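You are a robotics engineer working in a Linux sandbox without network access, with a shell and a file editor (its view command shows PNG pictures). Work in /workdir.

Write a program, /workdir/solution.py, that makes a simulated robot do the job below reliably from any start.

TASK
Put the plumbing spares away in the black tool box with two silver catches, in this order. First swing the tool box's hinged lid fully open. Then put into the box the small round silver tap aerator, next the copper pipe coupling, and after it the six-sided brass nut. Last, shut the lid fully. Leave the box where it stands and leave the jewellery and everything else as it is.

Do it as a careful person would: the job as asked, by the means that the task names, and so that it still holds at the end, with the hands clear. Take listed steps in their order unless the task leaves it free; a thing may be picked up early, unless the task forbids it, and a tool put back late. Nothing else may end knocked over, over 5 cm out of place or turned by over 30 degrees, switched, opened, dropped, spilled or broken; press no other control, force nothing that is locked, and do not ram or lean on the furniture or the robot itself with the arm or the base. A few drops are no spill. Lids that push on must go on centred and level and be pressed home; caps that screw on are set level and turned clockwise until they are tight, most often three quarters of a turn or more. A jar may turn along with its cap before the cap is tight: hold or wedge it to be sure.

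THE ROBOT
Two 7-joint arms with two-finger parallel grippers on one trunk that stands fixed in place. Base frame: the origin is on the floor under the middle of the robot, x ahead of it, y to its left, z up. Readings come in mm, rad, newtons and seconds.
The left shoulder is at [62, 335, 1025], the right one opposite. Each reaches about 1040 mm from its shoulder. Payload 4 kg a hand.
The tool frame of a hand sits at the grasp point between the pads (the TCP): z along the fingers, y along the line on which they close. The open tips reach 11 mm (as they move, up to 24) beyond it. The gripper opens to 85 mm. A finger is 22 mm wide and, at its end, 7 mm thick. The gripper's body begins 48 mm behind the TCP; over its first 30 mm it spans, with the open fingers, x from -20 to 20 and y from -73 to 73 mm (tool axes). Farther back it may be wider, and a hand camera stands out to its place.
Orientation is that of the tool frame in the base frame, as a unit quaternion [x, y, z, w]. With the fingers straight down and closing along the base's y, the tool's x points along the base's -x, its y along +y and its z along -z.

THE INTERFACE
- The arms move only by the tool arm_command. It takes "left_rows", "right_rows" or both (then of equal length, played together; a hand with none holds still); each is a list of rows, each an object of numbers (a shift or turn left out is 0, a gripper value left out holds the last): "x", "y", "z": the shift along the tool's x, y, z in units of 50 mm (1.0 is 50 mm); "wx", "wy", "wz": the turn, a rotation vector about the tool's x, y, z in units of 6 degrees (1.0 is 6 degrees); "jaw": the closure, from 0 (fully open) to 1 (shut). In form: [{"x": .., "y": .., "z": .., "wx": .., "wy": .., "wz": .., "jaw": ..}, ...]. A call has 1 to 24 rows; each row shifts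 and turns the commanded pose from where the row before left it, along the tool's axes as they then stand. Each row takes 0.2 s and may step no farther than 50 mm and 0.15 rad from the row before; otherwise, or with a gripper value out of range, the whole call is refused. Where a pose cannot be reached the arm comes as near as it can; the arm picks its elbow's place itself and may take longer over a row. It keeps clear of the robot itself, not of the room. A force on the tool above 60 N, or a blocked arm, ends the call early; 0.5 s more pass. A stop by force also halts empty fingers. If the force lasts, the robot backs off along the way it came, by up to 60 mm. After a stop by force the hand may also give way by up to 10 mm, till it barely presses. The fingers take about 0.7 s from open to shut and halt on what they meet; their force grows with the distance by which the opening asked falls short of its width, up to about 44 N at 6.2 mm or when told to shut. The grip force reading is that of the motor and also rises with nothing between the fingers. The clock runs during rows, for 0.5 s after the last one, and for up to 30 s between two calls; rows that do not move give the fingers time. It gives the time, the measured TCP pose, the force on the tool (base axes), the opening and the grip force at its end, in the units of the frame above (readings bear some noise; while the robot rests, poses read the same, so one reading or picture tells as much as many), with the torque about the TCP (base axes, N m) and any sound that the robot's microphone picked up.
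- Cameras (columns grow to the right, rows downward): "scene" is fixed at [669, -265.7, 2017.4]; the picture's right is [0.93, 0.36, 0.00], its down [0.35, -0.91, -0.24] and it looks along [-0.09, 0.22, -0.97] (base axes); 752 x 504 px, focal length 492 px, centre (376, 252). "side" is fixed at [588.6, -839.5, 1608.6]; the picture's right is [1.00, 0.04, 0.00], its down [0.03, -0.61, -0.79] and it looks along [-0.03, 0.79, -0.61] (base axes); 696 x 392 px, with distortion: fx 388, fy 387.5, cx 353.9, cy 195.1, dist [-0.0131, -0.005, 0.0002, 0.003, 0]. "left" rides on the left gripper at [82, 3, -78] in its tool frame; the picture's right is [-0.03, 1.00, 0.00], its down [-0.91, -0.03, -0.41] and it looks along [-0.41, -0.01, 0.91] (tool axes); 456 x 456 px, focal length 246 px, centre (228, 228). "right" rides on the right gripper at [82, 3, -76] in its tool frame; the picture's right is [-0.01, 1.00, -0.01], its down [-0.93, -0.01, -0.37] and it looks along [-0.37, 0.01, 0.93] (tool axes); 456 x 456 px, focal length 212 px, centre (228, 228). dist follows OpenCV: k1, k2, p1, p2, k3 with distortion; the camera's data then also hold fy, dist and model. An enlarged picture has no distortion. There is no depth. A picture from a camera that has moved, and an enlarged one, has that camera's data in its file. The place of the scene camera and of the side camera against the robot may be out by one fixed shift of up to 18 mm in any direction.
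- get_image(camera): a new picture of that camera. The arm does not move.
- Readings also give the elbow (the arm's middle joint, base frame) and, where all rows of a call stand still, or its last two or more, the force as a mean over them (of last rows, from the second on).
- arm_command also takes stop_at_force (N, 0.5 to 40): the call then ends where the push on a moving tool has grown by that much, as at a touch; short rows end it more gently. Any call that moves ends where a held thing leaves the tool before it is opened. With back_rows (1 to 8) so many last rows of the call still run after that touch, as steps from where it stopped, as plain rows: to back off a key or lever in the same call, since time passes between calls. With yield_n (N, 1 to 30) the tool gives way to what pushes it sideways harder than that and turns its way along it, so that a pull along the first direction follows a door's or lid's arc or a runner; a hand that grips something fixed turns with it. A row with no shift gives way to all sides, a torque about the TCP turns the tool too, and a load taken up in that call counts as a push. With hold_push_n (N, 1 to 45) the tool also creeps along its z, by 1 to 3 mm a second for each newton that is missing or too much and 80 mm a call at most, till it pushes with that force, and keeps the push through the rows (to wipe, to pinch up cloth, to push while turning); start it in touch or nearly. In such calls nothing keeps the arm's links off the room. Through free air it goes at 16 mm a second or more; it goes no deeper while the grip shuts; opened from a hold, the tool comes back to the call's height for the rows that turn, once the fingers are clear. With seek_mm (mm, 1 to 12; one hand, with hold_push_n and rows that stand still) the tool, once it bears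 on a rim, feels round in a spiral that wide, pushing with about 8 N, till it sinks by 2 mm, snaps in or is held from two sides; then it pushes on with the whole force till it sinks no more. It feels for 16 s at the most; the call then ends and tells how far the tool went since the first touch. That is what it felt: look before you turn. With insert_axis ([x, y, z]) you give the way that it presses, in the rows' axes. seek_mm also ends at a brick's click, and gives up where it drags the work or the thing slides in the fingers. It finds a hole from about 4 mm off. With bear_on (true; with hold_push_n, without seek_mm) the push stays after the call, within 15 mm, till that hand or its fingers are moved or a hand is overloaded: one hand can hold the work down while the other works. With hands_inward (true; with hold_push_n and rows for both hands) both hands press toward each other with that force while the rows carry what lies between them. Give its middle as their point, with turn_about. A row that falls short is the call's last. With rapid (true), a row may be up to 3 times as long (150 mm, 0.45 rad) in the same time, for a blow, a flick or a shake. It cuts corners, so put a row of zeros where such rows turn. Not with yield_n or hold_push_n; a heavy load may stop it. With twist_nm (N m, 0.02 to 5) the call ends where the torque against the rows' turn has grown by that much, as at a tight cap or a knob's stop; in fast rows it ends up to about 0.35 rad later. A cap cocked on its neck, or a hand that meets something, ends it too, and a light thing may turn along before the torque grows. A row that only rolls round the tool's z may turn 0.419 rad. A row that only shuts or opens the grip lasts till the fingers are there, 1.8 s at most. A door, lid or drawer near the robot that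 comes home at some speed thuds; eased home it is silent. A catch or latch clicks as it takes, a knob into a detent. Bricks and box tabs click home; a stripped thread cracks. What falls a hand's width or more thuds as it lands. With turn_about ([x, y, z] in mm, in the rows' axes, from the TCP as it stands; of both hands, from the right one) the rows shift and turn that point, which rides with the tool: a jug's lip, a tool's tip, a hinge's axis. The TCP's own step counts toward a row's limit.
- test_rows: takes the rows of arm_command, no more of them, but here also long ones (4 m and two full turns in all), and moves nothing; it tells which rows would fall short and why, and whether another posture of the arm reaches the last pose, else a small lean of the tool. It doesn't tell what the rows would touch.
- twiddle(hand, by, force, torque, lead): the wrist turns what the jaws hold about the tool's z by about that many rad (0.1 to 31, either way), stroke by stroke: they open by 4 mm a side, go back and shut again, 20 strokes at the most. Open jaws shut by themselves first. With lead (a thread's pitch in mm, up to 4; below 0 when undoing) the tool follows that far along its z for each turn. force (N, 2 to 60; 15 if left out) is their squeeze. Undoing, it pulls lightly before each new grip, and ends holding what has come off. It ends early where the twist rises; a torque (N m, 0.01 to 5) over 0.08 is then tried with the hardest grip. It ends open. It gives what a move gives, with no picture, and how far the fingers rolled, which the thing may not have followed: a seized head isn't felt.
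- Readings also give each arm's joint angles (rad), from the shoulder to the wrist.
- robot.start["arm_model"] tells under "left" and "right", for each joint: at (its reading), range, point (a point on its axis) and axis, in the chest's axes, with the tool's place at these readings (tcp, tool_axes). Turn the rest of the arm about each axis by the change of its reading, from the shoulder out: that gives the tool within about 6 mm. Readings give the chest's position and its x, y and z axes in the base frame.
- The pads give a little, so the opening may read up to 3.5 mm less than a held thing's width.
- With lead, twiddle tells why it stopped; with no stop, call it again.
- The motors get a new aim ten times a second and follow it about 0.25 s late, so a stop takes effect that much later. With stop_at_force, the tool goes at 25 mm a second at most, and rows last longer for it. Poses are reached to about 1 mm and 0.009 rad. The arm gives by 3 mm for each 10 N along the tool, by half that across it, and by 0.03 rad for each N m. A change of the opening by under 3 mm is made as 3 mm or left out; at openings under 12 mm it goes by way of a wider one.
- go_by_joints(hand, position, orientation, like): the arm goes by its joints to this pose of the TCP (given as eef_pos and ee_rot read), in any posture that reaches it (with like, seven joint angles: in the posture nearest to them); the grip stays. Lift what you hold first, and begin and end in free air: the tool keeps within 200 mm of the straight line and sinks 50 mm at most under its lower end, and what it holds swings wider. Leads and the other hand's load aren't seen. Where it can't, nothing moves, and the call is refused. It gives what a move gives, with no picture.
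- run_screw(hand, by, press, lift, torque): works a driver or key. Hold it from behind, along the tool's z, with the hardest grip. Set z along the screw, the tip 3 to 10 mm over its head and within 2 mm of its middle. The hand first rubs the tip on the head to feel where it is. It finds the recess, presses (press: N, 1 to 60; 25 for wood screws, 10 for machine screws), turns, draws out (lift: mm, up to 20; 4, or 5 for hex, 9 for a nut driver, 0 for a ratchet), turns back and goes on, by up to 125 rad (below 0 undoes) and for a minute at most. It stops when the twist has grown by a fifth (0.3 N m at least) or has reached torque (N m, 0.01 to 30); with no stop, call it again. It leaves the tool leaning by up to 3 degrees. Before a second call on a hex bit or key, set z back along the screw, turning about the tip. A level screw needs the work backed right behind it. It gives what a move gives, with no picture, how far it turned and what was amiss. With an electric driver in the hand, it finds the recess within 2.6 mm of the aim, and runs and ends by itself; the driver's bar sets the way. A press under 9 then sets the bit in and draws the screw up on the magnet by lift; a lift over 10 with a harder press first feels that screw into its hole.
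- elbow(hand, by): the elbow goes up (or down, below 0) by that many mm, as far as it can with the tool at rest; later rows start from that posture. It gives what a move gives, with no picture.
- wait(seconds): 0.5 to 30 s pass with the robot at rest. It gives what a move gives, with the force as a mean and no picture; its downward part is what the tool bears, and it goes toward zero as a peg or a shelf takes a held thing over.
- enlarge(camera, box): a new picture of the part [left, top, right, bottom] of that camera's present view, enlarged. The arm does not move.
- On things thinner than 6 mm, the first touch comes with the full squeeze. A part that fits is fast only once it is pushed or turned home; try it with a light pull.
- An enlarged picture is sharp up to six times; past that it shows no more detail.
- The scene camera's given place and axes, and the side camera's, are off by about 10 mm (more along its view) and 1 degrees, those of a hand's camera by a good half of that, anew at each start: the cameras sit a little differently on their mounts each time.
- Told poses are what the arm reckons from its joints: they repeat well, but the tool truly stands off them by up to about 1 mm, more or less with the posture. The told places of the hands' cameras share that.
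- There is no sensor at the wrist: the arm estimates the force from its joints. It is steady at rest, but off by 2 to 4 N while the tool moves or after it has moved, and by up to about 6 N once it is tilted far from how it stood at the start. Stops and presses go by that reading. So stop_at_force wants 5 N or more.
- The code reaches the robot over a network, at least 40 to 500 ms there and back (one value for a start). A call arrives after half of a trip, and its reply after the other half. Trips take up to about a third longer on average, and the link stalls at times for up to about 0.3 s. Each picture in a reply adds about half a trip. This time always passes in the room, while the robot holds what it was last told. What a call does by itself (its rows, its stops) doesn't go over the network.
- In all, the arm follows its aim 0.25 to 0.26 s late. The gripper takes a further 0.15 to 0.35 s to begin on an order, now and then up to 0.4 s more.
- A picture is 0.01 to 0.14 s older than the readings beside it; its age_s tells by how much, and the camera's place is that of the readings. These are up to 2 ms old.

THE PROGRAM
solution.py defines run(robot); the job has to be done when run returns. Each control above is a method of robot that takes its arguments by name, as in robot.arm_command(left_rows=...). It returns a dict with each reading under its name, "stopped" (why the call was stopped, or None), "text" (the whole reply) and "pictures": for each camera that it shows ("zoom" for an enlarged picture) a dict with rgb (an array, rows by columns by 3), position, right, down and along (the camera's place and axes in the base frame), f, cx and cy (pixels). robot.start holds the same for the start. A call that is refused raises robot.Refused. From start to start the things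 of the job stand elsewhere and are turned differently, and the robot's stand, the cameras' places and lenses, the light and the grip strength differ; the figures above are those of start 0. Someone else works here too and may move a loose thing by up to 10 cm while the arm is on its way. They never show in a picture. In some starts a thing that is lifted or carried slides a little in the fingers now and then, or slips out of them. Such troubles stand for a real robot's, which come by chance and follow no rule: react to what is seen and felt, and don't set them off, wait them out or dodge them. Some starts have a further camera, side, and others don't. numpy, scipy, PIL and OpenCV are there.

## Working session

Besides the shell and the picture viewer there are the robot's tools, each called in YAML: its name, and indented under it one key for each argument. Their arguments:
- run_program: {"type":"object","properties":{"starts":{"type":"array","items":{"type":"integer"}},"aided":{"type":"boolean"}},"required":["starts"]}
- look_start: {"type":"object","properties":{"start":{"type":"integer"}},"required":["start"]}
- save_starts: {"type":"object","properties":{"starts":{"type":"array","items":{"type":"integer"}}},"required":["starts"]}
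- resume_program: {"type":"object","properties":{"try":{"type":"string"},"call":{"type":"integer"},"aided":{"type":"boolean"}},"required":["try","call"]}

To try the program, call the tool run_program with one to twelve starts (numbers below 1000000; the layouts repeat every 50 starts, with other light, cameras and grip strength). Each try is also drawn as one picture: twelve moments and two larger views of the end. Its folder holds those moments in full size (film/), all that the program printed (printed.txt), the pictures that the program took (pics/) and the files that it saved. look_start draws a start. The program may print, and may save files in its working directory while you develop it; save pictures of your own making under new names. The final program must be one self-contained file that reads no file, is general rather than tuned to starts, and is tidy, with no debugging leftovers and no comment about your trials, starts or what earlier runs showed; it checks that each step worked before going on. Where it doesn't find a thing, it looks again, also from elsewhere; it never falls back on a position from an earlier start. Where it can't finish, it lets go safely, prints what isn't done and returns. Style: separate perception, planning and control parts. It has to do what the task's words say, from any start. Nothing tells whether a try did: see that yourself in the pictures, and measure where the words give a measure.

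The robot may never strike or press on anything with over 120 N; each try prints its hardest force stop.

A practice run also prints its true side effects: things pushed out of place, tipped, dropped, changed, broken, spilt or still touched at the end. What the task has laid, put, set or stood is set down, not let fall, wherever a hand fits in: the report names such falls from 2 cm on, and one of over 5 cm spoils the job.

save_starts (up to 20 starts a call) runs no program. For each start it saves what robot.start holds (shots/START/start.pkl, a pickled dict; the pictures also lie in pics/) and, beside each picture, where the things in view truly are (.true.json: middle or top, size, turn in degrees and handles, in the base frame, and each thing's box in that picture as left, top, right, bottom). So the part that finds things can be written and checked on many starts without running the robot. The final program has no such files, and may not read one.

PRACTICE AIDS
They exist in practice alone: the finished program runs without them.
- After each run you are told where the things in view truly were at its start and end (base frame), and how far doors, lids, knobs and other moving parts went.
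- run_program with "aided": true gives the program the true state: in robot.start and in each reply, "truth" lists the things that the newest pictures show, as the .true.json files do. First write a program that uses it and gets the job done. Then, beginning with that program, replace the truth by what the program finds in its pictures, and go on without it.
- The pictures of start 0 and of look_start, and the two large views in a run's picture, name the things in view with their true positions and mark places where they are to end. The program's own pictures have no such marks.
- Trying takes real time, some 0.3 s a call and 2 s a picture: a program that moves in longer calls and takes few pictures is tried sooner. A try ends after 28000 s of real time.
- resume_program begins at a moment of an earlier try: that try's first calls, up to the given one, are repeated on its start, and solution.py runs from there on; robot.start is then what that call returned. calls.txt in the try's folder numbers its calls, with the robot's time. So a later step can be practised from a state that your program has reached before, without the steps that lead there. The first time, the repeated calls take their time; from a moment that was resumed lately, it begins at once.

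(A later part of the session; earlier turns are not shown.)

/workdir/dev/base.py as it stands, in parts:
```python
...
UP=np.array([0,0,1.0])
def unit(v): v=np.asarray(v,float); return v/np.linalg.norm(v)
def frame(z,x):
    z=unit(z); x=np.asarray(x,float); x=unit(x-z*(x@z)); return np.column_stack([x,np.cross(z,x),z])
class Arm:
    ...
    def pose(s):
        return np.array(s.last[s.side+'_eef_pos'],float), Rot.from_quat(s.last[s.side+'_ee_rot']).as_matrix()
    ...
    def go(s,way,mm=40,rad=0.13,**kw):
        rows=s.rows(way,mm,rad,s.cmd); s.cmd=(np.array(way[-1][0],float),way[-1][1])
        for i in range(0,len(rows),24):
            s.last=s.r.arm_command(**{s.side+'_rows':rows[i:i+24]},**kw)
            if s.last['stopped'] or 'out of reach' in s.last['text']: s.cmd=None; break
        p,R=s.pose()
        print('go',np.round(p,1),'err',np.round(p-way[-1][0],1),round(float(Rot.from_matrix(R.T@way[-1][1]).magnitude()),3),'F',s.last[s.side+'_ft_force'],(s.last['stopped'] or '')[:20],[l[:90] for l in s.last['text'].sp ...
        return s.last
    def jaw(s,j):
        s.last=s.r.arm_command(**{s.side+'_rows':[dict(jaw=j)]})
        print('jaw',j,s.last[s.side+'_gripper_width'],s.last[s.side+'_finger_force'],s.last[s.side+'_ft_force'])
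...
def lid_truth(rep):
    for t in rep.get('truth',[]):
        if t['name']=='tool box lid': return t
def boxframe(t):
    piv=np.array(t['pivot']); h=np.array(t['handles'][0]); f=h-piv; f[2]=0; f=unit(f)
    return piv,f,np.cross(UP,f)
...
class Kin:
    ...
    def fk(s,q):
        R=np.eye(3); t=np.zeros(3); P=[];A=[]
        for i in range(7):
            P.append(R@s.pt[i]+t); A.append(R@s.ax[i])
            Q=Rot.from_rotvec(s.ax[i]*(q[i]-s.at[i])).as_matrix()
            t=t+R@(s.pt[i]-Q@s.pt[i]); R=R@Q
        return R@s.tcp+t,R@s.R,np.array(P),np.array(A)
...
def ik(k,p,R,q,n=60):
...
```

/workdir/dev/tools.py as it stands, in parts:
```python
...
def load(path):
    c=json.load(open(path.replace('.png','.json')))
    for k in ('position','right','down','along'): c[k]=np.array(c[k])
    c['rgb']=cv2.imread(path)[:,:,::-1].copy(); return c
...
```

```bash
cd /workdir; cat > dev/e13.py <<'E'
import io,contextlib
Q=lambda: contextlib.redirect_stdout(io.StringIO())
def notes(r): return [l[:90] for l in r['text'].split('\n') if l.split(':')[0].replace(' ','_').split('_')[0] not in ('time','left','right','chest','stopped') or 'reach' in l]
def run(robot):
    R=Arm(robot,'right'); L=Arm(robot,'left'); L.last=R.last=robot.wait(seconds=0.5)
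    def rep(tag,r):
        L.last=R.last=r
        t=lid_truth(robot.get_image(camera='scene'))
        print(tag,t['now'],t['pivot'],r.get('right_mean force',r['right_ft_force']),r['right_moment'],r['right_gripper_width'],notes(r),r['stopped'] or ''); return t
    rep('ease',robot.arm_command(right_rows=[dict(z=-.1)]*4,left_rows=[dict(z=-.1)]*4))
    rep('off',robot.arm_command(right_rows=[dict(z=-.2)]*4,left_rows=[dict(z=-.2)]*4))
    t=rep('wait',robot.wait(seconds=5))
    piv,f,a=boxframe(t)
    with Q():
        p,M=L.pose(); L.go([(p-f*150+UP*100,M)])
        p,M=R.pose(); R.go([(p+f*30+UP*150,M)])
        R.jaw(0.55)
    D=frame(-UP+0.25*a-0.2*f,-a)
    def at(th,h=61):
        T=Rot.from_rotvec(-a*np.radians(th)).as_matrix()
        return piv+T@(f*106.5+UP*h-a*40-D[:,2]*22.5),T@D
    with Q():
        R.go([at(t['now'],130)]); R.go([at(t['now'])],mm=8); R.jaw(1)
    rep('grip',robot.wait(seconds=1))
    for th in (6,10,20,30,40):
        with Q(): R.go([at(th)],mm=5,rad=0.04)
        print(notes(R.last))
        rep(th,robot.wait(seconds=1))
    with Q(): R.jaw(0.55); R.go([at(40,110)],mm=10)
    rep('free',robot.wait(seconds=3))
E
cat dev/base.py dev/e13.py > solution.py
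```

```text
(no output)
```

resume_program:
  try: "019_start6"
  call: 28
  aided: true

```text
start 6: the program ran to its end; ended at 90 s after 34 calls; force stops 0; side effects: none; picture: runs/022_start6/film.png
truly, at the start (base frame, mm): tool box lid middle [703.0, 101.0, 973.0], turned to -0.0 degrees (shut 0.0, open 105.0); scaled tap aerator middle [684.0, -215.0, 816.0], turned 62.0 degrees; copper coupling middle [771.0, -149.0, 816.0], turned 180.0 degrees; brass union nut middle [875.0, -377.0, 813.0], turned 64.0 degrees
truly, at the end (base frame, mm): tool box lid middle [705.0, 105.0, 978.0], turned to 2.3 degrees (shut 0.0, open 105.0); scaled tap aerator middle [684.0, -215.0, 816.0], turned 62.0 degrees; copper coupling middle [771.0, -149.0, 816.0], turned 180.0 degrees; brass union nut middle [875.0, -377.0, 813.0], turned 64.0 degrees; tool box middle [705.0, 104.0, 868.0], turned 7.0 degrees; tin of wax middle [872.0, 343.0, 844.0], turned -94.0 degrees; tin of wax middle [879.0, 443.0, 844.0], turned -94.0 degrees; heated roller set switch middle [969.0, 182.0, 824.0], slid to -0.0 (shut 0.0, open 12.0); heated roller set lid middle [1044.0, 101.0, 917.0], turned to -0.0 degrees (shut 0.0, open 100.0); baby things chest top drawer middle [841.0, 205.0, 657.0], slid to -0.0 (shut 0.0, open 532.0); wax warmer dial middle [960.0, 375.0, 846.0], turned to 0.0 degrees (shut 0.0, open 100.0); UV steriliser door middle [916.0, -207.0, 893.0], turned to 0.0 degrees (shut 0.0, open 105.0); heated roller set middle [1046.0, 101.0, 837.0], turned -98.0 degrees; heated roller middle [1077.0, 71.0, 888.0], turned -4.0 degrees; heated roller middle [1070.0, 21.0, 888.0], turned -4.0 degrees; heated roller middle [1084.0, 120.0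, 888.0], turned -4.0 degrees
truly, parts that move: tool box lid turns from 0 (shut) to 105 (open) degrees: -0 at the start, -0 to 6.2 on the way, 2.3 at the end; UV steriliser door turns from 0 (shut) to 105 (open) degrees: 0 at the start, 0 to 0 on the way, 0 at the end; weekly pill box Monday lid turns from 0 (shut) to 110 (open) degrees: -0 at the start, -0 to -0 on the way, -0 at the end; weekly pill box Tuesday lid turns from 0 (shut) to 110 (open) degrees: -0 at the start, -0 to -0 on the way, -0 at the end; baby things chest top drawer slides from 0 (shut) to 532 (open) mm: -0 at the start, -0 to -0 on the way, -0 at the end; weekly pill box Wednesday lid turns from 0 (shut) to 110 (open) degrees: -0 at the start, -0 to -0 on the way, -0 at the end; heated roller set switch slides from 0 (shut) to 12 (open) mm: -0 at the start, -0 to -0 on the way, -0 at the end; wax warmer dial turns from 0 (shut) to 100 (open) degrees: 0 at the start, 0 to 0 on the way, 0 at the end
ease 3.9 [695.0, 208.0, 931.0] [1.5, -5.1, -3.2] [-0.28, 0.01, 0.08] 84.5 [] 
off 2.3 [695.0, 208.0, 931.0] [1.2, -0.6, 0.0] [-0.08, 0.07, 0.05] 85.1 [] 
wait 2.3 [695.0, 208.0, 931.0] [0.98, -0.63, 0.04] [-0.1, 0.1, -0.01] 85.1 [] 
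grip 2.1 [695.0, 208.0, 931.0] [1.85, 0.29, 3.23] [0.15, 0.2, 0.01] 22.4 [] 
[]
6 3.0 [695.0, 208.0, 931.0] [0.09, -4.2, -3.78] [0.08, 0.11, -0.01] 22.4 [] 
['right hand out of reach, approached as far as the arm can: row 2 (row 2: joint 4 at its en']
10 5.1 [695.0, 209.0, 931.0] [3.28, -2.24, -6.97] [0.21, 0.16, -0.2] 22.4 [] 
['right hand out of reach, approached as far as the arm can: row 1 (row 1: joint 4 at its en']
20 5.5 [694.0, 209.0, 931.0] [3.09, -2.38, -7.36] [0.18, 0.09, -0.2] 22.4 [] 
['right hand out of reach, approached as far as the arm can: row 1 (row 1: joint 4 at its en']
30 5.9 [692.0, 209.0, 931.0] [4.76, -1.14, -7.03] [0.19, 0.23, -0.19] 22.4 [] 
['right hand out of reach, approached as far as the arm can: row 1 (row 1: joint 4 at its en']
40 6.2 [692.0, 209.0, 931.0] [3.6, -0.74, -6.99] [0.16, 0.1, -0.28] 22.4 [] 
free 2.3 [692.0, 209.0, 931.0] [0.01, -1.14, -1.26] [0.2, 0.01, 0.15] 38.1 []
```

```bash
cd /workdir/dev; cat > lay.py <<'E'
import json,glob,numpy as np,pickle
from base import *
def truth(i):
    T={}
    for f in glob.glob(f'/workdir/shots/{i}/pics/*.true.json'):
        for t in json.load(open(f))['things']: T[t['name']]=t
    return T
def start(i): return pickle.load(open(f'/workdir/shots/{i}/start.pkl','rb'))
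if __name__=='__main__':
    rows=[]
    for i in range(30):
        T=truth(i); piv,f,a=boxframe(T['tool box lid']); c=piv+f*106
        rows.append((round(np.degrees(np.arctan2(f[1],f[0]))+45)%360-45,i,np.round(c),[np.round(T[k]['centre'][:2]).astype(int).tolist() if k in T else None for k in ('scaled tap aerator','copper coupling','brass union nut')]))
    for r in sorted(rows,key=lambda r:r[0]): print(*r)
E
python lay.py
```

```text
-2 1 [725. -33. 940.] [[782, -435], [866, -148], [691, -268]]
0 24 [574. 330. 944.] [[679, -74], [827, 26], [569, -51]]
2 9 [610. 333. 933.] [[847, -234], [759, -31], [826, -47]]
2 11 [597. 144. 944.] [[621, -196], [526, -283], [667, -108]]
2 22 [602. 304. 936.] [[527, -122], [697, -144], [566, -167]]
3 14 [626. 209. 933.] [[717, -179], [560, -127], [689, -117]]
7 3 [691. 237. 931.] [[607, -274], [823, -120], [895, 32]]
15 19 [564. 339. 930.] [[721, -93], [671, -114], [667, -66]]
16 26 [602. 154. 943.] [[475, -314], [617, -173], [829, 49]]
16 28 [604. 321. 929.] [[586, -142], [658, -10], [745, 49]]
32 15 [713. 102. 940.] [[760, -156], [632, -224], [812, -260]]
86 20 [748. 189. 942.] [[643, -417], [698, -78], [876, -63]]
90 10 [682. 194. 934.] [[716, -56], [588, -35], [810, -275]]
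91 7 [621. 360. 941.] [[589, 66], [698, 160], [773, -58]]
154 23 [625. 173. 943.] [[566, -249], [709, -235], [752, -101]]
169 12 [656. 145. 927.] [[502, -413], [828, -72], [547, -343]]
169 18 [638.  75. 926.] [[603, -207], [467, -285], [756, -310]]
173 8 [744.  96. 942.] [[748, -298], [817, -139], [588, -216]]
175 13 [649. 264. 932.] [[567, -170], [710, -82], [841, 53]]
177 2 [728. 195. 939.] [[794, -103], [589, -37], [860, -190]]
177 17 [712. 130. 929.] [[727, -136], [798, -147], [709, -266]]
177 29 [711. 134. 941.] [[726, -181], [596, -296], [888, -35]]
178 21 [676. 124. 927.] [[573, -152], [741, -253], [554, -311]]
180 5 [599. 212. 927.] [[503, -192], [677, -217], [506, -35]]
189 25 [636. 219. 940.] [[576, -145], [737, -101], [881, -260]]
193 16 [759. 153. 939.] [[639, -123], [572, -212], [565, 84]]
274 4 [694. 173. 937.] [[744, -352], [756, -22], [543, -115]]
274 6 [703. 101. 931.] [[684, -215], [771, -149], [875, -377]]
279 0 [782. 196. 936.] [[710, -377], [663, -232], [637, -38]]
282 27 [692. 249. 933.] [[541, 8], [774, -239], [725, 9]]
```

```bash
cd /workdir; cat > dev/e14.py <<'E'
def run(robot):
    rng=np.random.default_rng(1); log=[]
    for side,sg in (('right',-1),('left',1)):
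        A=Arm(robot,side); k=Kin(robot.start,side); A.cmd=A.pose()
        for it in range(9):
            q0=np.array(A.last[side+'_joint angles'])
            for tr in range(200):
                p=np.array([rng.uniform(450,750),sg*rng.uniform(150,500),rng.uniform(1120,1250)])
                yaw=rng.uniform(-1.6,0.6)*sg; pit=rng.uniform(0.3,1.4)
                z=np.array([np.cos(yaw)*np.cos(pit),np.sin(yaw)*np.cos(pit),-np.sin(pit)])
                R=frame(z,A.cmd[1][:,0])@Rot.from_rotvec([0,0,rng.uniform(-1,1)]).as_matrix()
                q=q0; ok=True; rv=Rot.from_matrix(A.cmd[1].T@R).as_rotvec()
                for s in np.linspace(0.1,1,10):
                    q=ik(k,A.cmd[0]+s*(p-A.cmd[0]),A.cmd[1]@Rot.from_rotvec(rv*s).as_matrix(),q,20)
                    if q is None: ok=False;break
                if ok: break
            rows=A.rows([(p,R)],40,0.13,A.cmd); A.cmd=(p,R)
            for i in range(0,len(rows),3):
                qa=A.last[side+'_joint angles']
                A.last=robot.arm_command(**{side+'_rows':rows[i:i+3]})
                log.append((side,qa,rows[i:i+3],A.last[side+'_joint angles'],A.last['text']))
                if A.last['stopped'] or 'out of reach' in A.last['text']: A.cmd=A.pose(); print('short'); break
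            if it%3==0:
                qa=A.last[side+'_joint angles']; rows=[dict(x=0)]*6
                A.last=robot.arm_command(**{side+'_rows':rows}); log.append((side,qa,rows,A.last[side+'_joint angles'],A.last['text']))
    print(robot.test_rows(left_rows=[dict(z=2)])['text'])
    print(robot.test_rows(left_rows=[dict(z=20)])['text'])
    pickle.dump(log,open('elbow.pkl','wb'))
E
cat dev/base.py dev/e14.py > solution.py
```

```text
(no output)
```

run_program:
  starts: [11]
  aided: true

```text
start 11: the program ran to its end; ended at 78 s after 58 calls; force stops 0; side effects: none; picture: runs/023_start11/film.png
truly, at the start (base frame, mm): tool box lid middle [598.0, 144.0, 987.0], turned to -0.0 degrees (shut 0.0, open 105.0); scaled tap aerator middle [621.0, -196.0, 830.0], turned 76.0 degrees; copper coupling middle [526.0, -283.0, 829.0], turned 118.0 degrees; brass union nut middle [667.0, -108.0, 826.0], turned 16.0 degrees
truly, at the end (base frame, mm): tool box lid middle [598.0, 144.0, 987.0], turned to -0.0 degrees (shut 0.0, open 105.0); scaled tap aerator middle [621.0, -196.0, 830.0], turned 76.0 degrees; copper coupling middle [526.0, -283.0, 829.0], turned 118.0 degrees; brass union nut middle [667.0, -108.0, 826.0], turned 16.0 degrees; tin of wax middle [743.0, 443.0, 857.0], turned -83.0 degrees; tin of wax middle [731.0, 542.0, 857.0], turned -83.0 degrees; wax warmer dial middle [823.0, 490.0, 860.0], turned to 0.0 degrees (shut 0.0, open 100.0); tool box middle [597.0, 144.0, 881.0], turned 92.0 degrees; weekly pill box Tuesday lid middle [680.0, -279.0, 847.0], turned to 16.1 degrees (shut 0.0, open 110.0); weekly pill box Thursday lid middle [694.0, -329.0, 842.0], turned to -0.0 degrees (shut 0.0, open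 110.0); weekly pill box Wednesday lid middle [686.0, -304.0, 842.0], turned to -0.0 degrees (shut 0.0, open 110.0); weekly pill box Friday lid middle [701.0, -354.0, 842.0], turned to -0.0 degrees (shut 0.0, open 110.0); weekly pill box Monday lid middle [683.0, -464.0, 842.0], turned to -0.0 degrees (shut 0.0, open 110.0); weekly pill box Tuesday lid middle [683.0, -490.0, 848.0], turned to 17.1 degrees (shut 0.0, open 110.0); weekly pill box Saturday lid middle [709.0, -379.0, 842.0], turned to -0.0 degrees (shut 0.0, open 110.0); weekly pill box Monday lid middle [671.0, -254.0, 842.0], turned to -0.0 degrees (shut 0.0, open 110.0)
truly, parts that move: tool box lid turns from 0 (shut) to 105 (open) degrees: -0 at the start, -0 to -0 on the way, -0 at the end; weekly pill box Monday lid turns from 0 (shut) to 110 (open) degrees: -0 at the start, -0 to -0 on the way, -0 at the end; weekly pill box Tuesday lid turns from 0 (shut) to 110 (open) degrees: 16.1 at the start, 16.1 to 16.1 on the way, 16.1 at the end; weekly pill box Wednesday lid turns from 0 (shut) to 110 (open) degrees: -0 at the start, -0 to -0 on the way, -0 at the end; weekly pill box Thursday lid turns from 0 (shut) to 110 (open) degrees: -0 at the start, -0 to -0 on the way, -0 at the end; weekly pill box Friday lid turns from 0 (shut) to 110 (open) degrees: -0 at the start, -0 to -0 on the way, -0 at the end; weekly pill box Saturday lid turns from 0 (shut) to 110 (open) degrees: -0 at the start, -0 to -0 on the way, -0 at the end; weekly pill box Tuesday lid turns from 0 (shut) to 110 (open) degrees: 16.1 at the start, 16.1 to 16.1 on the way, 16.1 at the end
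every row is in reach
left hand would fall short: row 1 (row 1: joint 4 at its end (1 is at the shoulder); short by 408.0 mm and 0.0 rad; no clear posture reaches the last pose from here)
```

```bash
cd /workdir/dev; cat > elb.py <<'E'
from lay import *
log=pickle.load(open('../runs/023_start11/elbow.pkl','rb')); st=start(11)
K={s:Kin(st,s) for s in ('left','right')}
np.set_printoptions(precision=2,suppress=True,linewidth=200)
def swivel(k,q):
    t,R,P,A=k.fk(q); S,E,W=P[1],P[3],P[5]; u=unit(W-S); e=unit(E-S-u*((E-S)@u)); up=unit(UP-u*u[2]); return np.arctan2(e@np.cross(u,up),e@up)
for side,qa,rows,qb,txt in log:
    k=K[side]; qa=np.array(qa); qb=np.array(qb)
    p0,R0=k.fk(qa)[:2]; p1,R1=k.fk(qb)[:2]; rv=Rot.from_matrix(R0.T@R1).as_rotvec(); q=qa
    for s in np.linspace(.1,1,10):
        q=ik(k,p0+s*(p1-p0),R0@Rot.from_rotvec(rv*s).as_matrix(),q) if q is not None else None
    if q is None: print(side[0],qb,'none',round(swivel(k,qb),2)); continue
    print(side[0],len(rows),qb,'sw %.2f -> %.2f  pinv %.2f  diff %.3f'%(swivel(k,qa),swivel(k,qb),swivel(k,q),swivel(k,qb)-swivel(k,q)))
print(st['arm_model']['left'])
E
python elb.py
```

```text
r [ 0.3   0.11  0.03  1.1  -0.22  1.82  2.48] none -0.0
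r 3 [ 0.14  0.08  0.14  1.26 -0.44  1.62  2.45] sw -0.00 -> -0.02  pinv -0.02  diff 0.001
r 3 [ 0.01  0.07  0.23  1.44 -0.66  1.44  2.42] sw -0.02 -> -0.03  pinv -0.03  diff 0.000
r 1 [-0.02  0.07  0.26  1.5  -0.73  1.37  2.4 ] sw -0.03 -> -0.03  pinv -0.03  diff 0.000
r 6 [-0.02  0.07  0.26  1.5  -0.73  1.36  2.4 ] sw -0.03 -> -0.03  pinv -0.03  diff -0.000
r 3 [-0.19  0.34  0.32  1.29 -0.98  1.52  2.27] sw -0.03 -> -0.13  pinv -0.14  diff 0.004
r 3 [-0.32  0.6   0.35  1.02 -1.2   1.62  1.99] sw -0.13 -> -0.21  pinv -0.20  diff -0.014
r 2 [-0.41  0.78  0.32  0.77 -1.32  1.64  1.71] sw -0.21 -> -0.23  pinv -0.24  diff 0.009
r 3 [-0.13  0.43  0.42  1.31 -1.17  1.23  1.53] sw -0.23 -> -0.20  pinv -0.21  diff 0.007
r 3 [ 0.38  0.22  0.67  1.51 -0.84  0.87  0.94] sw -0.20 -> -0.19  pinv -0.14  diff -0.048
r 3 [ 1.04  0.22  1.08  1.46 -0.33  0.88  0.07] sw -0.19 -> -0.29  pinv -0.19  diff -0.102
r 2 [ 1.22  0.35  1.24  1.32 -0.23  1.11 -0.3 ] sw -0.29 -> -0.50  pinv -0.48  diff -0.027
r 3 [ 0.95  0.25  1.16  1.32 -0.44  1.37 -0.21] sw -0.50 -> -0.37  pinv -0.38  diff 0.008
r 3 [ 0.56  0.28  1.11  1.31 -0.69  1.72 -0.06] sw -0.37 -> -0.39  pinv -0.40  diff 0.009
r 2 [ 0.29  0.35  1.08  1.32 -0.8   1.96  0.03] sw -0.39 -> -0.45  pinv -0.45  diff 0.007
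r 6 [ 0.29  0.35  1.08  1.32 -0.8   1.96  0.03] sw -0.45 -> -0.45  pinv -0.45  diff -0.000
r 3 [ 0.46  0.27  1.04  1.34 -0.84  1.64 -0.39] sw -0.45 -> -0.35  pinv -0.42  diff 0.068
r 3 [ 0.73  0.26  1.13  1.35 -0.8   1.29 -0.79] sw -0.35 -> -0.36  pinv -0.35  diff -0.008
r 1 [ 0.82  0.27  1.15  1.35 -0.76  1.18 -0.94] sw -0.36 -> -0.39  pinv -0.39  diff 0.006
r 3 [ 0.94 -0.18  0.93  1.76 -0.1   0.64 -1.58] sw -0.39 -> 0.24  pinv 0.27  diff -0.029
r 3 [ 0.42 -0.33  0.51  2.03  0.17  0.38 -2.04] sw 0.24 -> 0.31  pinv 0.32  diff -0.008
r 1 [ 0.27 -0.36  0.44  2.1   0.19  0.32 -2.13] sw 0.31 -> 0.31  pinv 0.31  diff -0.003
r 3 [ 0.22 -0.19  0.07  1.73  0.27  0.9  -2.38] sw 0.31 -> 0.02  pinv 0.01  diff 0.005
r 3 [ 0.34  0.11 -0.09  1.24  0.26  1.45 -2.48] sw 0.02 -> 0.02  pinv 0.02  diff 0.002
r 1 [ 0.39  0.24 -0.1   1.03  0.24  1.65 -2.49] sw 0.02 -> 0.05  pinv 0.05  diff -0.001
r 6 [ 0.39  0.24 -0.1   1.03  0.24  1.64 -2.49] sw 0.05 -> 0.05  pinv 0.05  diff 0.000
r 3 [ 0.35  0.24 -0.15  1.12  0.21  1.49 -2.19] sw 0.05 -> 0.06  pinv 0.07  diff -0.002
r 1 [ 0.33  0.24 -0.17  1.15  0.2   1.44 -2.08] sw 0.06 -> 0.07  pinv 0.07  diff -0.001
r 3 [ 0.34  0.01 -0.12  1.53  0.49  1.14 -2.24] sw 0.07 -> 0.00  pinv 0.00  diff -0.000
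r 3 [ 0.27 -0.14 -0.14  1.87  0.94  0.9  -2.61] sw 0.00 -> -0.04  pinv -0.04  diff -0.000
r 1 [ 0.22 -0.17 -0.15  1.98  1.13  0.84 -2.79] sw -0.04 -> -0.05  pinv -0.05  diff -0.001
l [ 0.12  0.29 -0.21  0.88 -0.2   1.84  2.61] none -0.11
l 3 [-0.08  0.46 -0.21  0.8  -0.44  1.67  2.64] sw -0.11 -> -0.15  pinv -0.14  diff -0.008
l 3 [-0.2   0.68 -0.26  0.66 -0.64  1.51  2.62] sw -0.15 -> -0.23  pinv -0.21  diff -0.012
l 6 [-0.2   0.68 -0.26  0.66 -0.64  1.51  2.62] sw -0.23 -> -0.23  pinv -0.23  diff 0.000
l 3 [-0.32  0.82 -0.29  0.67 -0.78  1.75  2.65] sw -0.23 -> -0.27  pinv -0.30  diff 0.031
l 3 [-0.37  0.47 -0.21  1.09 -0.6   1.52  2.81] sw -0.27 -> -0.13  pinv -0.13  diff -0.005
l 3 [-0.37  0.15 -0.16  1.42 -0.4   1.27  2.87] sw -0.13 -> -0.04  pinv -0.04  diff -0.001
l 3 [-0.36 -0.12 -0.17  1.72 -0.14  1.    2.79] sw -0.04 -> 0.04  pinv 0.04  diff -0.001
l 3 [-0.38  0.24 -0.13  1.24 -0.34  1.27  2.65] sw 0.04 -> -0.05  pinv -0.05  diff 0.003
l 3 [-0.38  0.68 -0.14  0.52 -0.51  1.63  2.32] sw -0.05 -> -0.14  pinv -0.14  diff -0.007
l 6 [-0.38  0.68 -0.14  0.52 -0.51  1.62  2.32] sw -0.14 -> -0.15  pinv -0.15  diff -0.000
l 3 [-0.17  0.46 -0.11  0.97 -0.39  1.31  2.18] sw -0.15 -> -0.08  pinv -0.07  diff -0.007
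l 2 [ 0.02  0.4  -0.09  1.1  -0.27  1.19  1.99] sw -0.08 -> -0.06  pinv -0.06  diff -0.003
l 3 [-0.26  0.36 -0.07  1.16 -0.51  1.26  2.2 ] sw -0.06 -> -0.04  pinv -0.06  diff 0.015
l 3 [-0.53  0.41 -0.06  1.08 -0.69  1.43  2.35] sw -0.04 -> -0.04  pinv -0.04  diff -0.006
l 1 [-0.61  0.45 -0.06  1.02 -0.73  1.49  2.37] sw -0.04 -> -0.05  pinv -0.04  diff -0.002
l 3 [-0.6   0.22 -0.13  1.48 -0.82  1.29  2.54] sw -0.05 -> -0.04  pinv -0.04  diff -0.002
l 3 [-0.56  0.03 -0.2   1.83 -0.95  1.15  2.7 ] sw -0.04 -> -0.01  pinv -0.01  diff 0.000
l 1 [-0.54 -0.03 -0.22  1.93 -1.01  1.1   2.75] sw -0.01 -> 0.01  pinv 0.01  diff -0.000
l 6 [-0.54 -0.03 -0.22  1.93 -1.    1.1   2.75] sw 0.01 -> 0.01  pinv 0.01  diff -0.000
l 3 [-0.46  0.14 -0.24  1.52 -0.61  1.1   2.65] sw 0.01 -> -0.05  pinv -0.05  diff 0.001
l 3 [-0.33  0.33 -0.2   1.13 -0.23  1.18  2.66] sw -0.05 -> -0.10  pinv -0.10  diff -0.002
l 3 [-0.22  0.52 -0.14  0.78  0.04  1.23  2.81] sw -0.10 -> -0.11  pinv -0.11  diff -0.005
l 3 [-0.27  0.29 -0.12  1.26 -0.04  0.94  2.53] sw -0.11 -> -0.05  pinv -0.05  diff -0.003
l 3 [-0.29  0.1  -0.07  1.62 -0.1   0.73  2.25] sw -0.05 -> -0.01  pinv -0.01  diff -0.001
{'at': [0.39252, 0.18291, -0.28309, 0.94108, 0.05603, 2.02511, 2.49512], 'range': [[-3.05433, 3.05433], [-2.19911, 2.19911], [-3.05433, 3.05433], [0.03491, 2.53073], [-3.05433, 3.05433], [-2.04204, 2.04204], [-3.05433, 3.05433]], 'point': [[60.0, 330.0, -128.4], [62.1, 335.0, 0.0], [99.9, 326.2, 206.9], [131.3, 306.6, 414.1], [276.9, 188.7, 505.7], [352.8, 131.2, 552.1], [352.5, 131.1, 384.6]], 'axis': [[0.0, 0.0, -1.0], [0.3825, 0.924, 0.0], [0.1681, -0.0696, 0.9833], [0.6211, 0.7821, -0.0508], [0.7177, -0.5415, 0.4379], [0.6025, 0.7981, -0.0005], [-0.0011, 0.0002, -1.0]], 'slides': [False, False, False, False, False,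 False, False], 'tcp': [352.3, 131.2, 242.6], 'tool_axes': [[-1.0, 0.0001, 0.0011], [0.0001, 1.0, 0.0002], [-0.0011, 0.0002, -1.0]]}
```

```bash
mkdir -p /workdir/src; cd /workdir/src; cat > a_geometry.py <<'E'
import itertools
import math
from collections import namedtuple

import cv2
import numpy as np
from scipy import ndimage, optimize
from scipy.spatial.transform import Rotation

# ----------------------------------------------------------------------------
# Geometry
# ----------------------------------------------------------------------------

EYE = np.eye(3)
AHEAD, LEFT, UP = EYE
SIDES = ("left", "right")
rad = math.radians


class Trouble(Exception):
    """A step of the job could not be done."""


def unit(v):
    v = np.asarray(v, float)
    return v / math.sqrt(v @ v)


def cross(a, b):
    return np.array([a[1] * b[2] - a[2] * b[1], a[2] * b[0] - a[0] * b[2], a[0] * b[1] - a[1] * b[0]])


def norm(v):
    return float(np.linalg.norm(v))


def turn(vector):
    """Rotation matrix of a rotation vector."""
    return cv2.Rodrigues(np.asarray(vector, float))[0]


def turn_vector(matrix):
    return cv2.Rodrigues(np.ascontiguousarray(matrix))[0].ravel()


def heading(yaw, dip=0.0):
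    """Unit vector with this compass angle that points below the level by dip."""
    return np.array([math.cos(yaw) * math.cos(dip), math.sin(yaw) * math.cos(dip), -math.sin(dip)])


def axes_zx(z, x):
    """Axes with this z, and x as near as can be to the one given."""
    z = unit(z)
    x = unit(x - z * (x @ z))
    return np.column_stack([x, cross(z, x), z])


def axes_zy(z, y):
    return axes_zx(z, cross(y, z))


class Pose(namedtuple("Pose", "p R")):
    """A place in mm and a matrix whose columns are the axes."""

    def world(self, local):
        return np.asarray(local) @ self.R.T + self.p

    def local(self, world):
        return (np.asarray(world) - self.p) @ self.R

    def shifted(self, by):
        return Pose(self.p + by, self.R)

    def turned(self, vector, about):
        T = turn(vector)
        return Pose(about + T @ (self.p - about), T @ self.R)

    def then(self, other):
        return Pose(self.world(other.p), self.R @ other.R)

    def inverse(self):
        return Pose(-self.p @ self.R, self.R.T)


def placing(local, world, R):
    """The pose with axes R that has its point `local` at `world`."""
    return Pose(world - R @ np.asarray(local, float), R)


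def sample(corners, mm=40.0, angle=0.13):
    """Poses along straight legs through the corners, without the first corner."""
    poses = []
    for a, b in zip(corners, corners[1:]):
        swing = turn_vector(a.R.T @ b.R)
        n = max(1, math.ceil(max(norm(b.p - a.p) / mm, norm(swing) / angle) - 1e-6))
        poses += [Pose(a.p + (b.p - a.p) * i / n, a.R @ turn(swing * i / n)) for i in range(1, n)] + [b]
    return poses


class Block(namedtuple("Block", "name pose half")):
    """A cuboid: its middle, its axes and its half sizes."""

    def distance(self, points):
        d = np.abs(self.pose.local(points)) - self.half
        return np.linalg.norm(np.maximum(d, 0), axis=-1) + np.minimum(d.max(axis=-1), 0)


def block(name, pose, low, high):
    low, high = np.array(low, float), np.array(high, float)
    return Block(name, Pose(pose.world((low + high) / 2), pose.R), (high - low) / 2)


E
cat > d_kin.py <<'E'
# ----------------------------------------------------------------------------
# Planning: the arms
# ----------------------------------------------------------------------------

WRIST_TO_TCP = 309.5
FINGER_HALF_WIDTH = 11.0
FINGER_THICKNESS = 7.0
FULL_OPENING = 85.0
JOINT_MARGIN = np.array([0.1, 0.1, 0.1, 0.12, 0.1, 0.04, 0.1])


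def tip_reach(opening):
    """How far the finger tips stand beyond the TCP."""
    return float(np.interp(opening, [0, 20, 40, 60, 75, 85], [24.2, 24.0, 22.6, 19.2, 15.0, 11.0]))


def hand_balls(opening):
    """Balls (x, y, z, radius in tool axes) that fill the hand, its camera and the wrist."""
    tip, inner = tip_reach(opening), opening / 2
    knuckle = np.array([np.interp(opening, [0, 43, 85], [52, 58, 63]), np.interp(opening, [0, 85], [-62, -72])])
    root = np.array([inner + 18, tip - 50])
    balls = []
    for s in (-1, 1):
        balls += [(x, s * (inner + 3.5), tip - back, 4) for x in (-7.5, 0, 7.5) for back in (3.5, 11, 19, 27, 35)]
        for t in np.linspace(0, 1, 5):
            y, z = root + t * (knuckle - root)
            balls += [(x, s * y, z, 11) for x in (-9, 9)]
        balls += [(0, s * 14, -68, 21), (0, s * 42, -84, 22), (60, s * 22, -170, 28)]
    balls += [(0, 0, -100, 38), (0, 0, -130, 40), (86, 0, -104, 26), (60, 0, -128, 16), (-38, 0, -105, 25)]
    balls += [(0, 0, z, 48) for z in (-175, -210, -245, -280, -310)]
    return np.array(balls, float)


class Chain:
    """Kinematics of one arm."""

    def __init__(self, model, chest):
        self.at = np.array(model["at"])
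        self.low, self.high = np.array(model["range"]).T
        self.points = chest.world(np.array(model["point"]))
        self.axes = np.array([unit(a) for a in model["axis"]]) @ chest.R.T
        tool = np.array(model["tool_axes"])
        self.tool = chest.then(Pose(np.array(model["tcp"]), axes_zx(tool[2], tool[0])))
        self.shoulder = np.array([*self.points[0, :2], self.points[1, 2]])
        self.upper = norm(self.points[3] - self.points[1])
        self.fore = norm(self.points[5] - self.points[3])

    def forward(self, q):
        """The tool's pose, and a point on each joint's axis and its direction."""
        R, t = EYE, np.zeros(3)
        points, axes = np.empty((7, 3)), np.empty((7, 3))
        for i, vector in enumerate(self.axes * (q - self.at)[:, None]):
            points[i] = R @ self.points[i] + t
            axes[i] = R @ self.axes[i]
            R = R @ cv2.Rodrigues(vector)[0]
            t = points[i] - R @ self.points[i]
        return Pose(R @ self.tool.p + t, R @ self.tool.R), points, axes

    def solve(self, goal, q, rounds=8):
        """The posture next to q that gives the goal, as the arm itself would pick it, or None."""
        for _ in range(rounds):
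            pose, points, axes = self.forward(q)
            error = np.concatenate([(goal.p - pose.p) / 300, turn_vector(goal.R @ pose.R.T)])
            if np.abs(error).max() < 2e-3:
                return q
            J = np.vstack([cross(axes.T, (pose.p - points).T) / 300, axes.T])
            step = J.T @ np.linalg.solve(J @ J.T + 2e-4 * np.eye(6), error)
            q = q + step / max(1.0, np.abs(step).max() / 0.4)
        return None

    def slack(self, q):
        """How far the joints are from the ends of their useful range."""
        return float((np.minimum(q - self.low, self.high - q) - JOINT_MARGIN).min())

    def stretch(self, goal):
        """Distance from the shoulder to the wrist, as a share of the greatest."""
        return norm(goal.p - goal.R[:, 2] * WRIST_TO_TCP - self.shoulder) / (self.upper + self.fore)

    def postures(self, goal):
        """The postures with the elbow straight up that give the goal."""
        span = goal.p - goal.R[:, 2] * WRIST_TO_TCP - self.shoulder
        bend = (span @ span - self.upper ** 2 - self.fore ** 2) / (2 * self.upper * self.fore)
        if not -0.8 < bend < 0.99:
            return []
        q = np.zeros(7)
        q[0] = -math.atan2(span[1], span[0])
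        q[3] = math.acos(bend)
        q[1] = math.atan2(norm(span[:2]), span[2]) - math.atan2(self.fore * math.sin(q[3]), self.upper + self.fore * bend)
        straight, _, axes = self.forward(q)
        basis = axes_zy(axes[4], axes[5])
        W = basis.T @ goal.R @ straight.R.T @ basis
        found = []
        for s in (1, -1):
            q[4:] = math.atan2(s * W[1, 2], s * W[0, 2]), s * math.acos(np.clip(W[2, 2], -1, 1)), math.atan2(s * W[2, 1], -s * W[2, 0])
            exact = self.solve(goal, q.copy()) if self.slack(q) > -0.1 else None
            if exact is not None and self.slack(exact) > 0:
                found.append(exact)
        return found

    def follow(self, poses, q):
        """The postures that the arm goes through along these poses, or None if it cannot."""
        least = min(0.0, self.slack(q)) - 1e-3
        postures = []
        for pose in poses:
            after = self.solve(pose, q)
            if after is None or self.slack(after) < least or np.abs(after - q).max() > 0.9:
                return None
            q = after
            postures.append(q)
        return postures

    def balls(self, q, hand):
        """Balls in the base frame that fill the hand and then the arm."""
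        pose, points, _ = self.forward(q)
        t = np.linspace(0.125, 1, 8)[:, None]
        links = np.vstack([points[5] + t * (points[3] - points[5]), points[3] + t * (points[1] - points[3])])
        return np.column_stack([np.vstack([pose.world(hand[:, :3]), links]), np.r_[hand[:, 3], np.full(16, 54.0)]])


E
cd ../dev; cat ../src/a_geometry.py ../src/d_kin.py > t.py; cat >> t.py <<'E'
import pickle,time
st=pickle.load(open('/workdir/shots/11/start.pkl','rb'))
print([k for k in st])
c=Chain(st['arm_model']['left'],Pose(np.array(st['chest position']),np.array(st['chest axes']).T))
rng=np.random.default_rng(0)
for i in range(5):
    q=np.array([rng.uniform(-1,1),rng.uniform(0,1),0,rng.uniform(.4,2),rng.uniform(-2,2),rng.uniform(-2,2),rng.uniform(-2,2)])
    t=time.time(); P=c.forward(q)[0]; t1=time.time(); r=c.postures(P); print(q.round(2),np.round(r,2),t1-t,time.time()-t1)
E
python t.py
```

```text
['stopped', 'text', 'time', 'left_eef_pos', 'left_ee_rot', 'left_ft_force', 'left_moment', 'left_gripper_width', 'left_finger_force', 'left_joint angles', 'left_elbow', 'right_eef_pos', 'right_ee_rot', 'right_ft_force', 'right_moment', 'right_gripper_width', 'right_finger_force', 'right_joint angles', 'right_elbow', 'chest position', 'chest axes', 'pictures', 'arm_model']
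[ 0.27  0.27  0.    0.47 -1.93  1.25  1.65] [[ 0.27  0.27 -0.    0.47 -1.93  1.25  1.65]
 [ 0.27  0.27  0.    0.46  1.21 -1.25 -1.49]] 0.00027060508728027344 0.0012972354888916016
[ 0.21  0.73  0.    1.27  1.74  1.26 -1.99] [[ 0.21  0.73  0.    1.27  1.74  1.26 -1.99]
 [ 0.21  0.73  0.    1.27 -1.4  -1.26  1.15]] 9.369850158691406e-05 0.0007641315460205078
[ 0.71  0.03  0.    1.57 -1.3   1.45  0.17] [[ 0.72  0.03  0.    1.57 -1.3   1.45  0.17]] 8.249282836914062e-05 0.0006024837493896484
[-0.4   0.42  0.    0.45 -1.5   0.68  0.59] [[-0.4   0.42 -0.    0.45 -1.5   0.68  0.59]
 [-0.4   0.42  0.    0.44  1.64 -0.68 -2.56]] 8.034706115722656e-05 0.0005795955657958984
[0.23 0.38 0.   2.   1.92 0.74 0.6 ] [[ 0.23  0.38  0.    2.    1.92  0.74  0.6 ]
 [ 0.23  0.38  0.    2.   -1.22 -0.74 -2.54]] 8.296966552734375e-05 0.0005846023559570312
```

```bash
cd /workdir/src; cat > e_route.py <<'E'
class Room:
    """What an arm has to keep clear of: cuboids, and the balls of the other arm."""

    def __init__(self, blocks, other=None):
        self.blocks, self.other = list(blocks), other
        self.R = np.array([b.pose.R for b in self.blocks])
        self.p = np.array([b.pose.p @ b.pose.R for b in self.blocks])[:, None]
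        self.half = np.array([b.half for b in self.blocks])[:, None]

    def without(self, *names):
        return Room([b for b in self.blocks if b.name not in names], self.other)

    def plus(self, blocks):
        return Room(self.blocks + list(blocks), self.other)

    def clearance(self, balls):
        d = np.abs(balls[:, :3] @ self.R - self.p) - self.half
        outside = np.maximum(d, 0)
        gaps = np.sqrt((outside * outside).sum(axis=2)) + np.minimum(d.max(axis=2), 0)
        least = (gaps - balls[:, 3]).min()
        if self.other is not None:
            mine, other = balls[balls[:, 3] > 5], self.other[self.other[:, 3] > 5]
            apart = np.linalg.norm(mine[:, None, :3] - other[:, :3], axis=2) - mine[:, 3:] - other[:, 3]
            least = min(least, apart.min() - 25)
        return float(least)


class Router:
    """Finds ways through free air for one arm."""

    def __init__(self, chain, hand, room, margin=25.0):
        self.chain, self.hand, self.room, self.margin = chain, hand, room, margin

    def clearance(self, q):
        return self.room.clearance(self.chain.balls(q, self.hand))

    def route(self, q, start, goal, accept=lambda q: True):
        """Poses that lead to the goal and end in a posture that `accept` takes, or None."""
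        for corners in self._candidates(q, start, goal):
            poses = sample(corners)
            postures = self.chain.follow(poses, q)
            if postures and self._is_free([q] + postures) and accept(postures[-1]):
                return poses
        return None

    def _is_free(self, postures):
        first, last = self.clearance(postures[0]), self.clearance(postures[-1])
        for i, (a, b) in enumerate(zip(postures, postures[1:])):
            wanted = min(self.margin, first - 1 + 2 * i, last - 1 + 2 * (len(postures) - 2 - i))
            if self.clearance(b) < wanted or self.clearance((a + b) / 2) < wanted:
                return False
        return last > 0

    def _by_joints(self, postures):
        poses = []
        for a, b in zip(postures, postures[1:]):
            n = max(1, math.ceil(np.abs(b - a).max() / 0.02))
            poses += [self.chain.forward(a + (b - a) * i / n)[0] for i in range(n)]
        kept = poses[:1]
        for pose, after in zip(poses[1:], poses[2:]):
            if norm(after.p - kept[-1].p) > 39 or norm(turn_vector(kept[-1].R.T @ after.R)) > 0.125:
                kept.append(pose)
        return kept[1:]

    def _candidates(self, q, start, goal):
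        lifts = [(0, 0), (0, 80), (80, 0), (80, 80), (0, 180), (180, 0), (180, 180), (0, 300), (300, 0), (300, 300)]
        ends = []
        for up_start, up_goal in lifts:
            head = [start, start.shifted(UP * up_start)][:2 if up_start else 1]
            tail = [goal.shifted(UP * up_goal), goal][0 if up_goal else 1:]
            raised = self.chain.follow([start] + sample(head), q)
            if raised:
                yield head + tail
                for posture in sorted(self.chain.postures(tail[0]), key=lambda p: norm(p - q)):
                    ends.append((head, raised[-1], posture, tail))
                    yield head + self._by_joints([raised[-1], posture]) + tail
        chance = np.random.default_rng(0)
        for i in range(80 if ends else 0):
            head, a, b, tail = ends[i % len(ends)]
            drawn_in = np.array([0, -chance.uniform(0.1, 0.9), 0, chance.uniform(-0.1, 0.7), 0, 0, 0])
            vias = [p + drawn_in + chance.normal(size=7) * [0.25, 0.05, 0, 0.1, 0.3, 0.25, 0.1] for p in (a, b)]
            vias = [np.clip(p, self.chain.low + 0.3, self.chain.high - 0.3) for p in vias]
            yield head + self._by_joints([a, *vias, b]) + tail


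E
cat > g_rig.py <<'E'
# ----------------------------------------------------------------------------
# Control: the robot
# ----------------------------------------------------------------------------

ROWS_PER_CALL = 24


class Hand:
    """One arm with its latest readings and the pose that it was last told."""

    def __init__(self, side, start):
        self.side = side
        chest = Pose(np.array(start["chest position"], float), np.array(start["chest axes"], float).T)
        self.chain = Chain(start["arm_model"][side], chest)
        self.read(start)
        self.aim = self.pose

    def read(self, reply):
        def value(name):
            return np.array(reply[f"{self.side}_{name}"], float)

        self.pose = Pose(value("eef_pos"), Rotation.from_quat(value("ee_rot")).as_matrix())
        self.q = value("joint angles")
        self.force = value("mean force" if f"{self.side}_mean force" in reply else "ft_force")
        self.moment = value("moment")
        self.opening = float(value("gripper_width"))


class Rig:
    """Plays poses on the two arms."""

    def __init__(self, robot):
        self.robot = robot
        self.hands = {side: Hand(side, robot.start) for side in SIDES}
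        self.text = ""

    def other(self, hand):
        return self.hands[SIDES[hand.side == "left"]]

    def take(self, reply):
        """Reads a reply; tells whether the call ran through as it was asked."""
        for hand in self.hands.values():
            hand.read(reply)
        self.text = reply["text"]
        for hand in self.hands.values():
            if reply["stopped"] or f"{hand.side} hand out of reach" in self.text:
                hand.aim = hand.pose
        return not reply["stopped"] and "out of reach" not in self.text

    def play(self, paths, settle=0, **options):
        """Plays one row for each pose of each hand's path, and `settle` still rows after them."""
        count = max(map(len, paths.values())) + settle
        for first in range(0, count, ROWS_PER_CALL):
            rows = {}
            for hand, poses in paths.items():
                rows[f"{hand.side}_rows"] = [
                    self._row(hand, poses[min(i, len(poses) - 1)]) for i in range(first, min(count, first + ROWS_PER_CALL))]
            if not self.take(self.robot.arm_command(**rows, **options)):
                return False
        return True

    def move(self, hand, *corners, mm=40.0, angle=0.13, **options):
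        return self.play({hand: sample([hand.aim, *corners], mm, angle)}, **options)

    def move_together(self, goals, mm=10.0, angle=0.03, **options):
        n = max(len(sample([hand.aim, goal], mm, angle)) for hand, goal in goals.items())
        paths = {}
        for hand, goal in goals.items():
            swing = turn_vector(hand.aim.R.T @ goal.R)
            paths[hand] = [Pose(hand.aim.p + (goal.p - hand.aim.p) * i / n, hand.aim.R @ turn(swing * i / n)) for i in range(1, n + 1)]
        return self.play(paths, **options)

    def set_opening(self, opening, *hands):
        row = {"jaw": float(np.clip(1 - opening / FULL_OPENING, 0, 1))}
        self.take(self.robot.arm_command(**{f"{hand.side}_rows": [row, {"x": 0.0}, {"x": 0.0}] for hand in hands}))

    def wait(self, seconds=0.5):
        self.take(self.robot.wait(seconds=seconds))

    @staticmethod
    def _row(hand, pose):
        shift = hand.aim.local(pose.p) / 50
        swing = turn_vector(hand.aim.R.T @ pose.R) / rad(6)
        hand.aim = pose
        return dict(zip(("x", "y", "z", "wx", "wy", "wz"), map(float, [*shift, *swing])))


E
cd ../dev; cat > xbase.py <<'E'
np.set_printoptions(precision=2,suppress=True,linewidth=200)
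def notes(t): return [l[:100] for l in t.split('\n') if l.split(':')[0].replace(' ','_').split('_')[0] not in ('time','left','right','chest') or 'reach' in l]
def lid_truth(rep):
    for t in rep.get('truth',[]):
        if t['name']=='tool box lid': return t
def true_box(t):
    a=-unit(t['axis']); a[2]=0; a=unit(a)
    if t['now']<30:
        f=np.array(t['handles'][0])-t['pivot']; f[2]=0; a=cross(UP,unit(f))
    return Pose(np.array(t['pivot'],float),np.column_stack([cross(a,UP),a,UP]))
def simple_room(B):
    O=Pose(np.zeros(3),EYE); z=B.p[2]-124
    return [block('top',O,(380,-2000,0),(1500,2000,z+25)),block('pole',O,(-40,-40,0),(40,40,2000)),block('box',B,(4,-196,-124),(209,196,54)),block('handle',B,(95,-85,50),(118,85,74))]
def travel(rig,hand,goal,blocks,then=()):
    o=rig.other(hand); room=Room(blocks,o.chain.balls(o.q,hand_balls(o.opening)))
    path=Router(hand.chain,hand_balls(hand.opening),room).route(hand.q,hand.aim,goal,lambda q: not then or hand.chain.follow(sample([goal,*then]),q) is not None)
    if path is None: raise Trouble('no route '+hand.side)
    if not rig.play({hand:path}): print('travel',notes(rig.text))
E
cat > e15.py <<'E'
def end_pose(B,e,dip,gam,w,rA=196,wall=196):
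    f,a,_=B.R.T; n=e*a
    ab=f*math.cos(gam)+UP*math.sin(gam); u=UP*math.cos(gam)-f*math.sin(gam)
    R=axes_zx(-n*math.cos(dip)-u*math.sin(dip),u); d=w/2+3.5
    mid=B.world([rA-d*math.cos(gam),e*wall,3])
    return placing((11,0,tip_reach(w)),mid,R),mid,n,u
def run(robot):
    rig=Rig(robot); t=lid_truth(robot.start); B=true_box(t); f,a,_=B.R.T; W=85
    plan={}
    for hand in rig.hands.values():
        e=np.sign(a[1])*(1 if hand.side=='left' else -1)
        opts=[]
        for dip in range(15,65,5):
            for gam in range(14,40,4):
                P=end_pose(B,e,rad(dip),rad(gam),W,190)
                if hand.chain.stretch(P[0].shifted(P[2]*25))<0.975 and hand.chain.postures(P[0]) and hand.chain.postures(P[0].shifted(P[2]*25)): opts.append((dip+1.2*gam,dip,gam,P))
        o=min(opts,key=lambda o:o[0]); plan[hand]=o[3]; print(hand.side,o[1:3],end=' ')
    print()
    for hand,(P,mid,n,u) in plan.items(): travel(rig,hand,P.shifted(n*25),simple_room(B),[P])
    rig.move_together({h:P.shifted(n*6) for h,(P,mid,n,u) in plan.items()},settle=3)
    F0={h:h.force for h in plan}; M0={h:h.moment for h in plan}
    def state(h):
        P,mid,n,u=plan[h]; F=h.force-F0[h]; c=h.pose.world((11,0,tip_reach(W))); M=h.moment-M0[h]+cross(h.pose.p-c,F)/1000
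        return F@n,F@UP,F@f,M@a,M@u,B.local(c)
    def rep(tag):
        t=lid_truth(robot.get_image(camera='scene'))
        print(tag,t['now'],B.local(t['pivot']).round(0),round(B.local(t['handles'][0])[2]),*['| P%.0f z%.0f f%.0f tw%.2f b%.2f %s'%(*state(h)[:5],state(h)[5].round(0))+' %.0f'%h.opening for h in plan],*notes(rig.text))
        return t['now']
    rig.move_together({h:P.shifted(-n*6) for h,(P,mid,n,u) in plan.items()},mm=2,settle=3); rep('touch')
    depth=6; yaw={h:0 for h in plan}; tw=0
    def go():
        return rig.move_together({h:P.turned(u*yaw[h],mid).turned(-a*tw,mid).shifted(-n*depth) for h,(P,mid,n,u) in plan.items()},mm=3,settle=3)
    for i in range(4):
        push=np.mean([state(h)[0] for h in plan]); depth+=min(10,(PUSH-push)*0.45)
        for h in plan: yaw[h]+=0.03*state(h)[4]
        if not go(): rep('stop'); return
    rep('sq %.0f'%depth)
    for i in range(8):
        tw+=0.03
        for h in plan: yaw[h]+=0.02*state(h)[4]
        ok=go()
        if rep('%.2f'%tw)>1.8 or not ok: break
    depth=-20; go(); rep('off')
PUSH=48
E
cat > mk.sh <<'E'
#!/bin/bash
cd /workdir; cat src/a_geometry.py src/d_kin.py src/e_route.py src/g_rig.py dev/xbase.py dev/$1.py > solution.py
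E
chmod +x mk.sh; ./mk.sh e15
```

```text
(no output)
```

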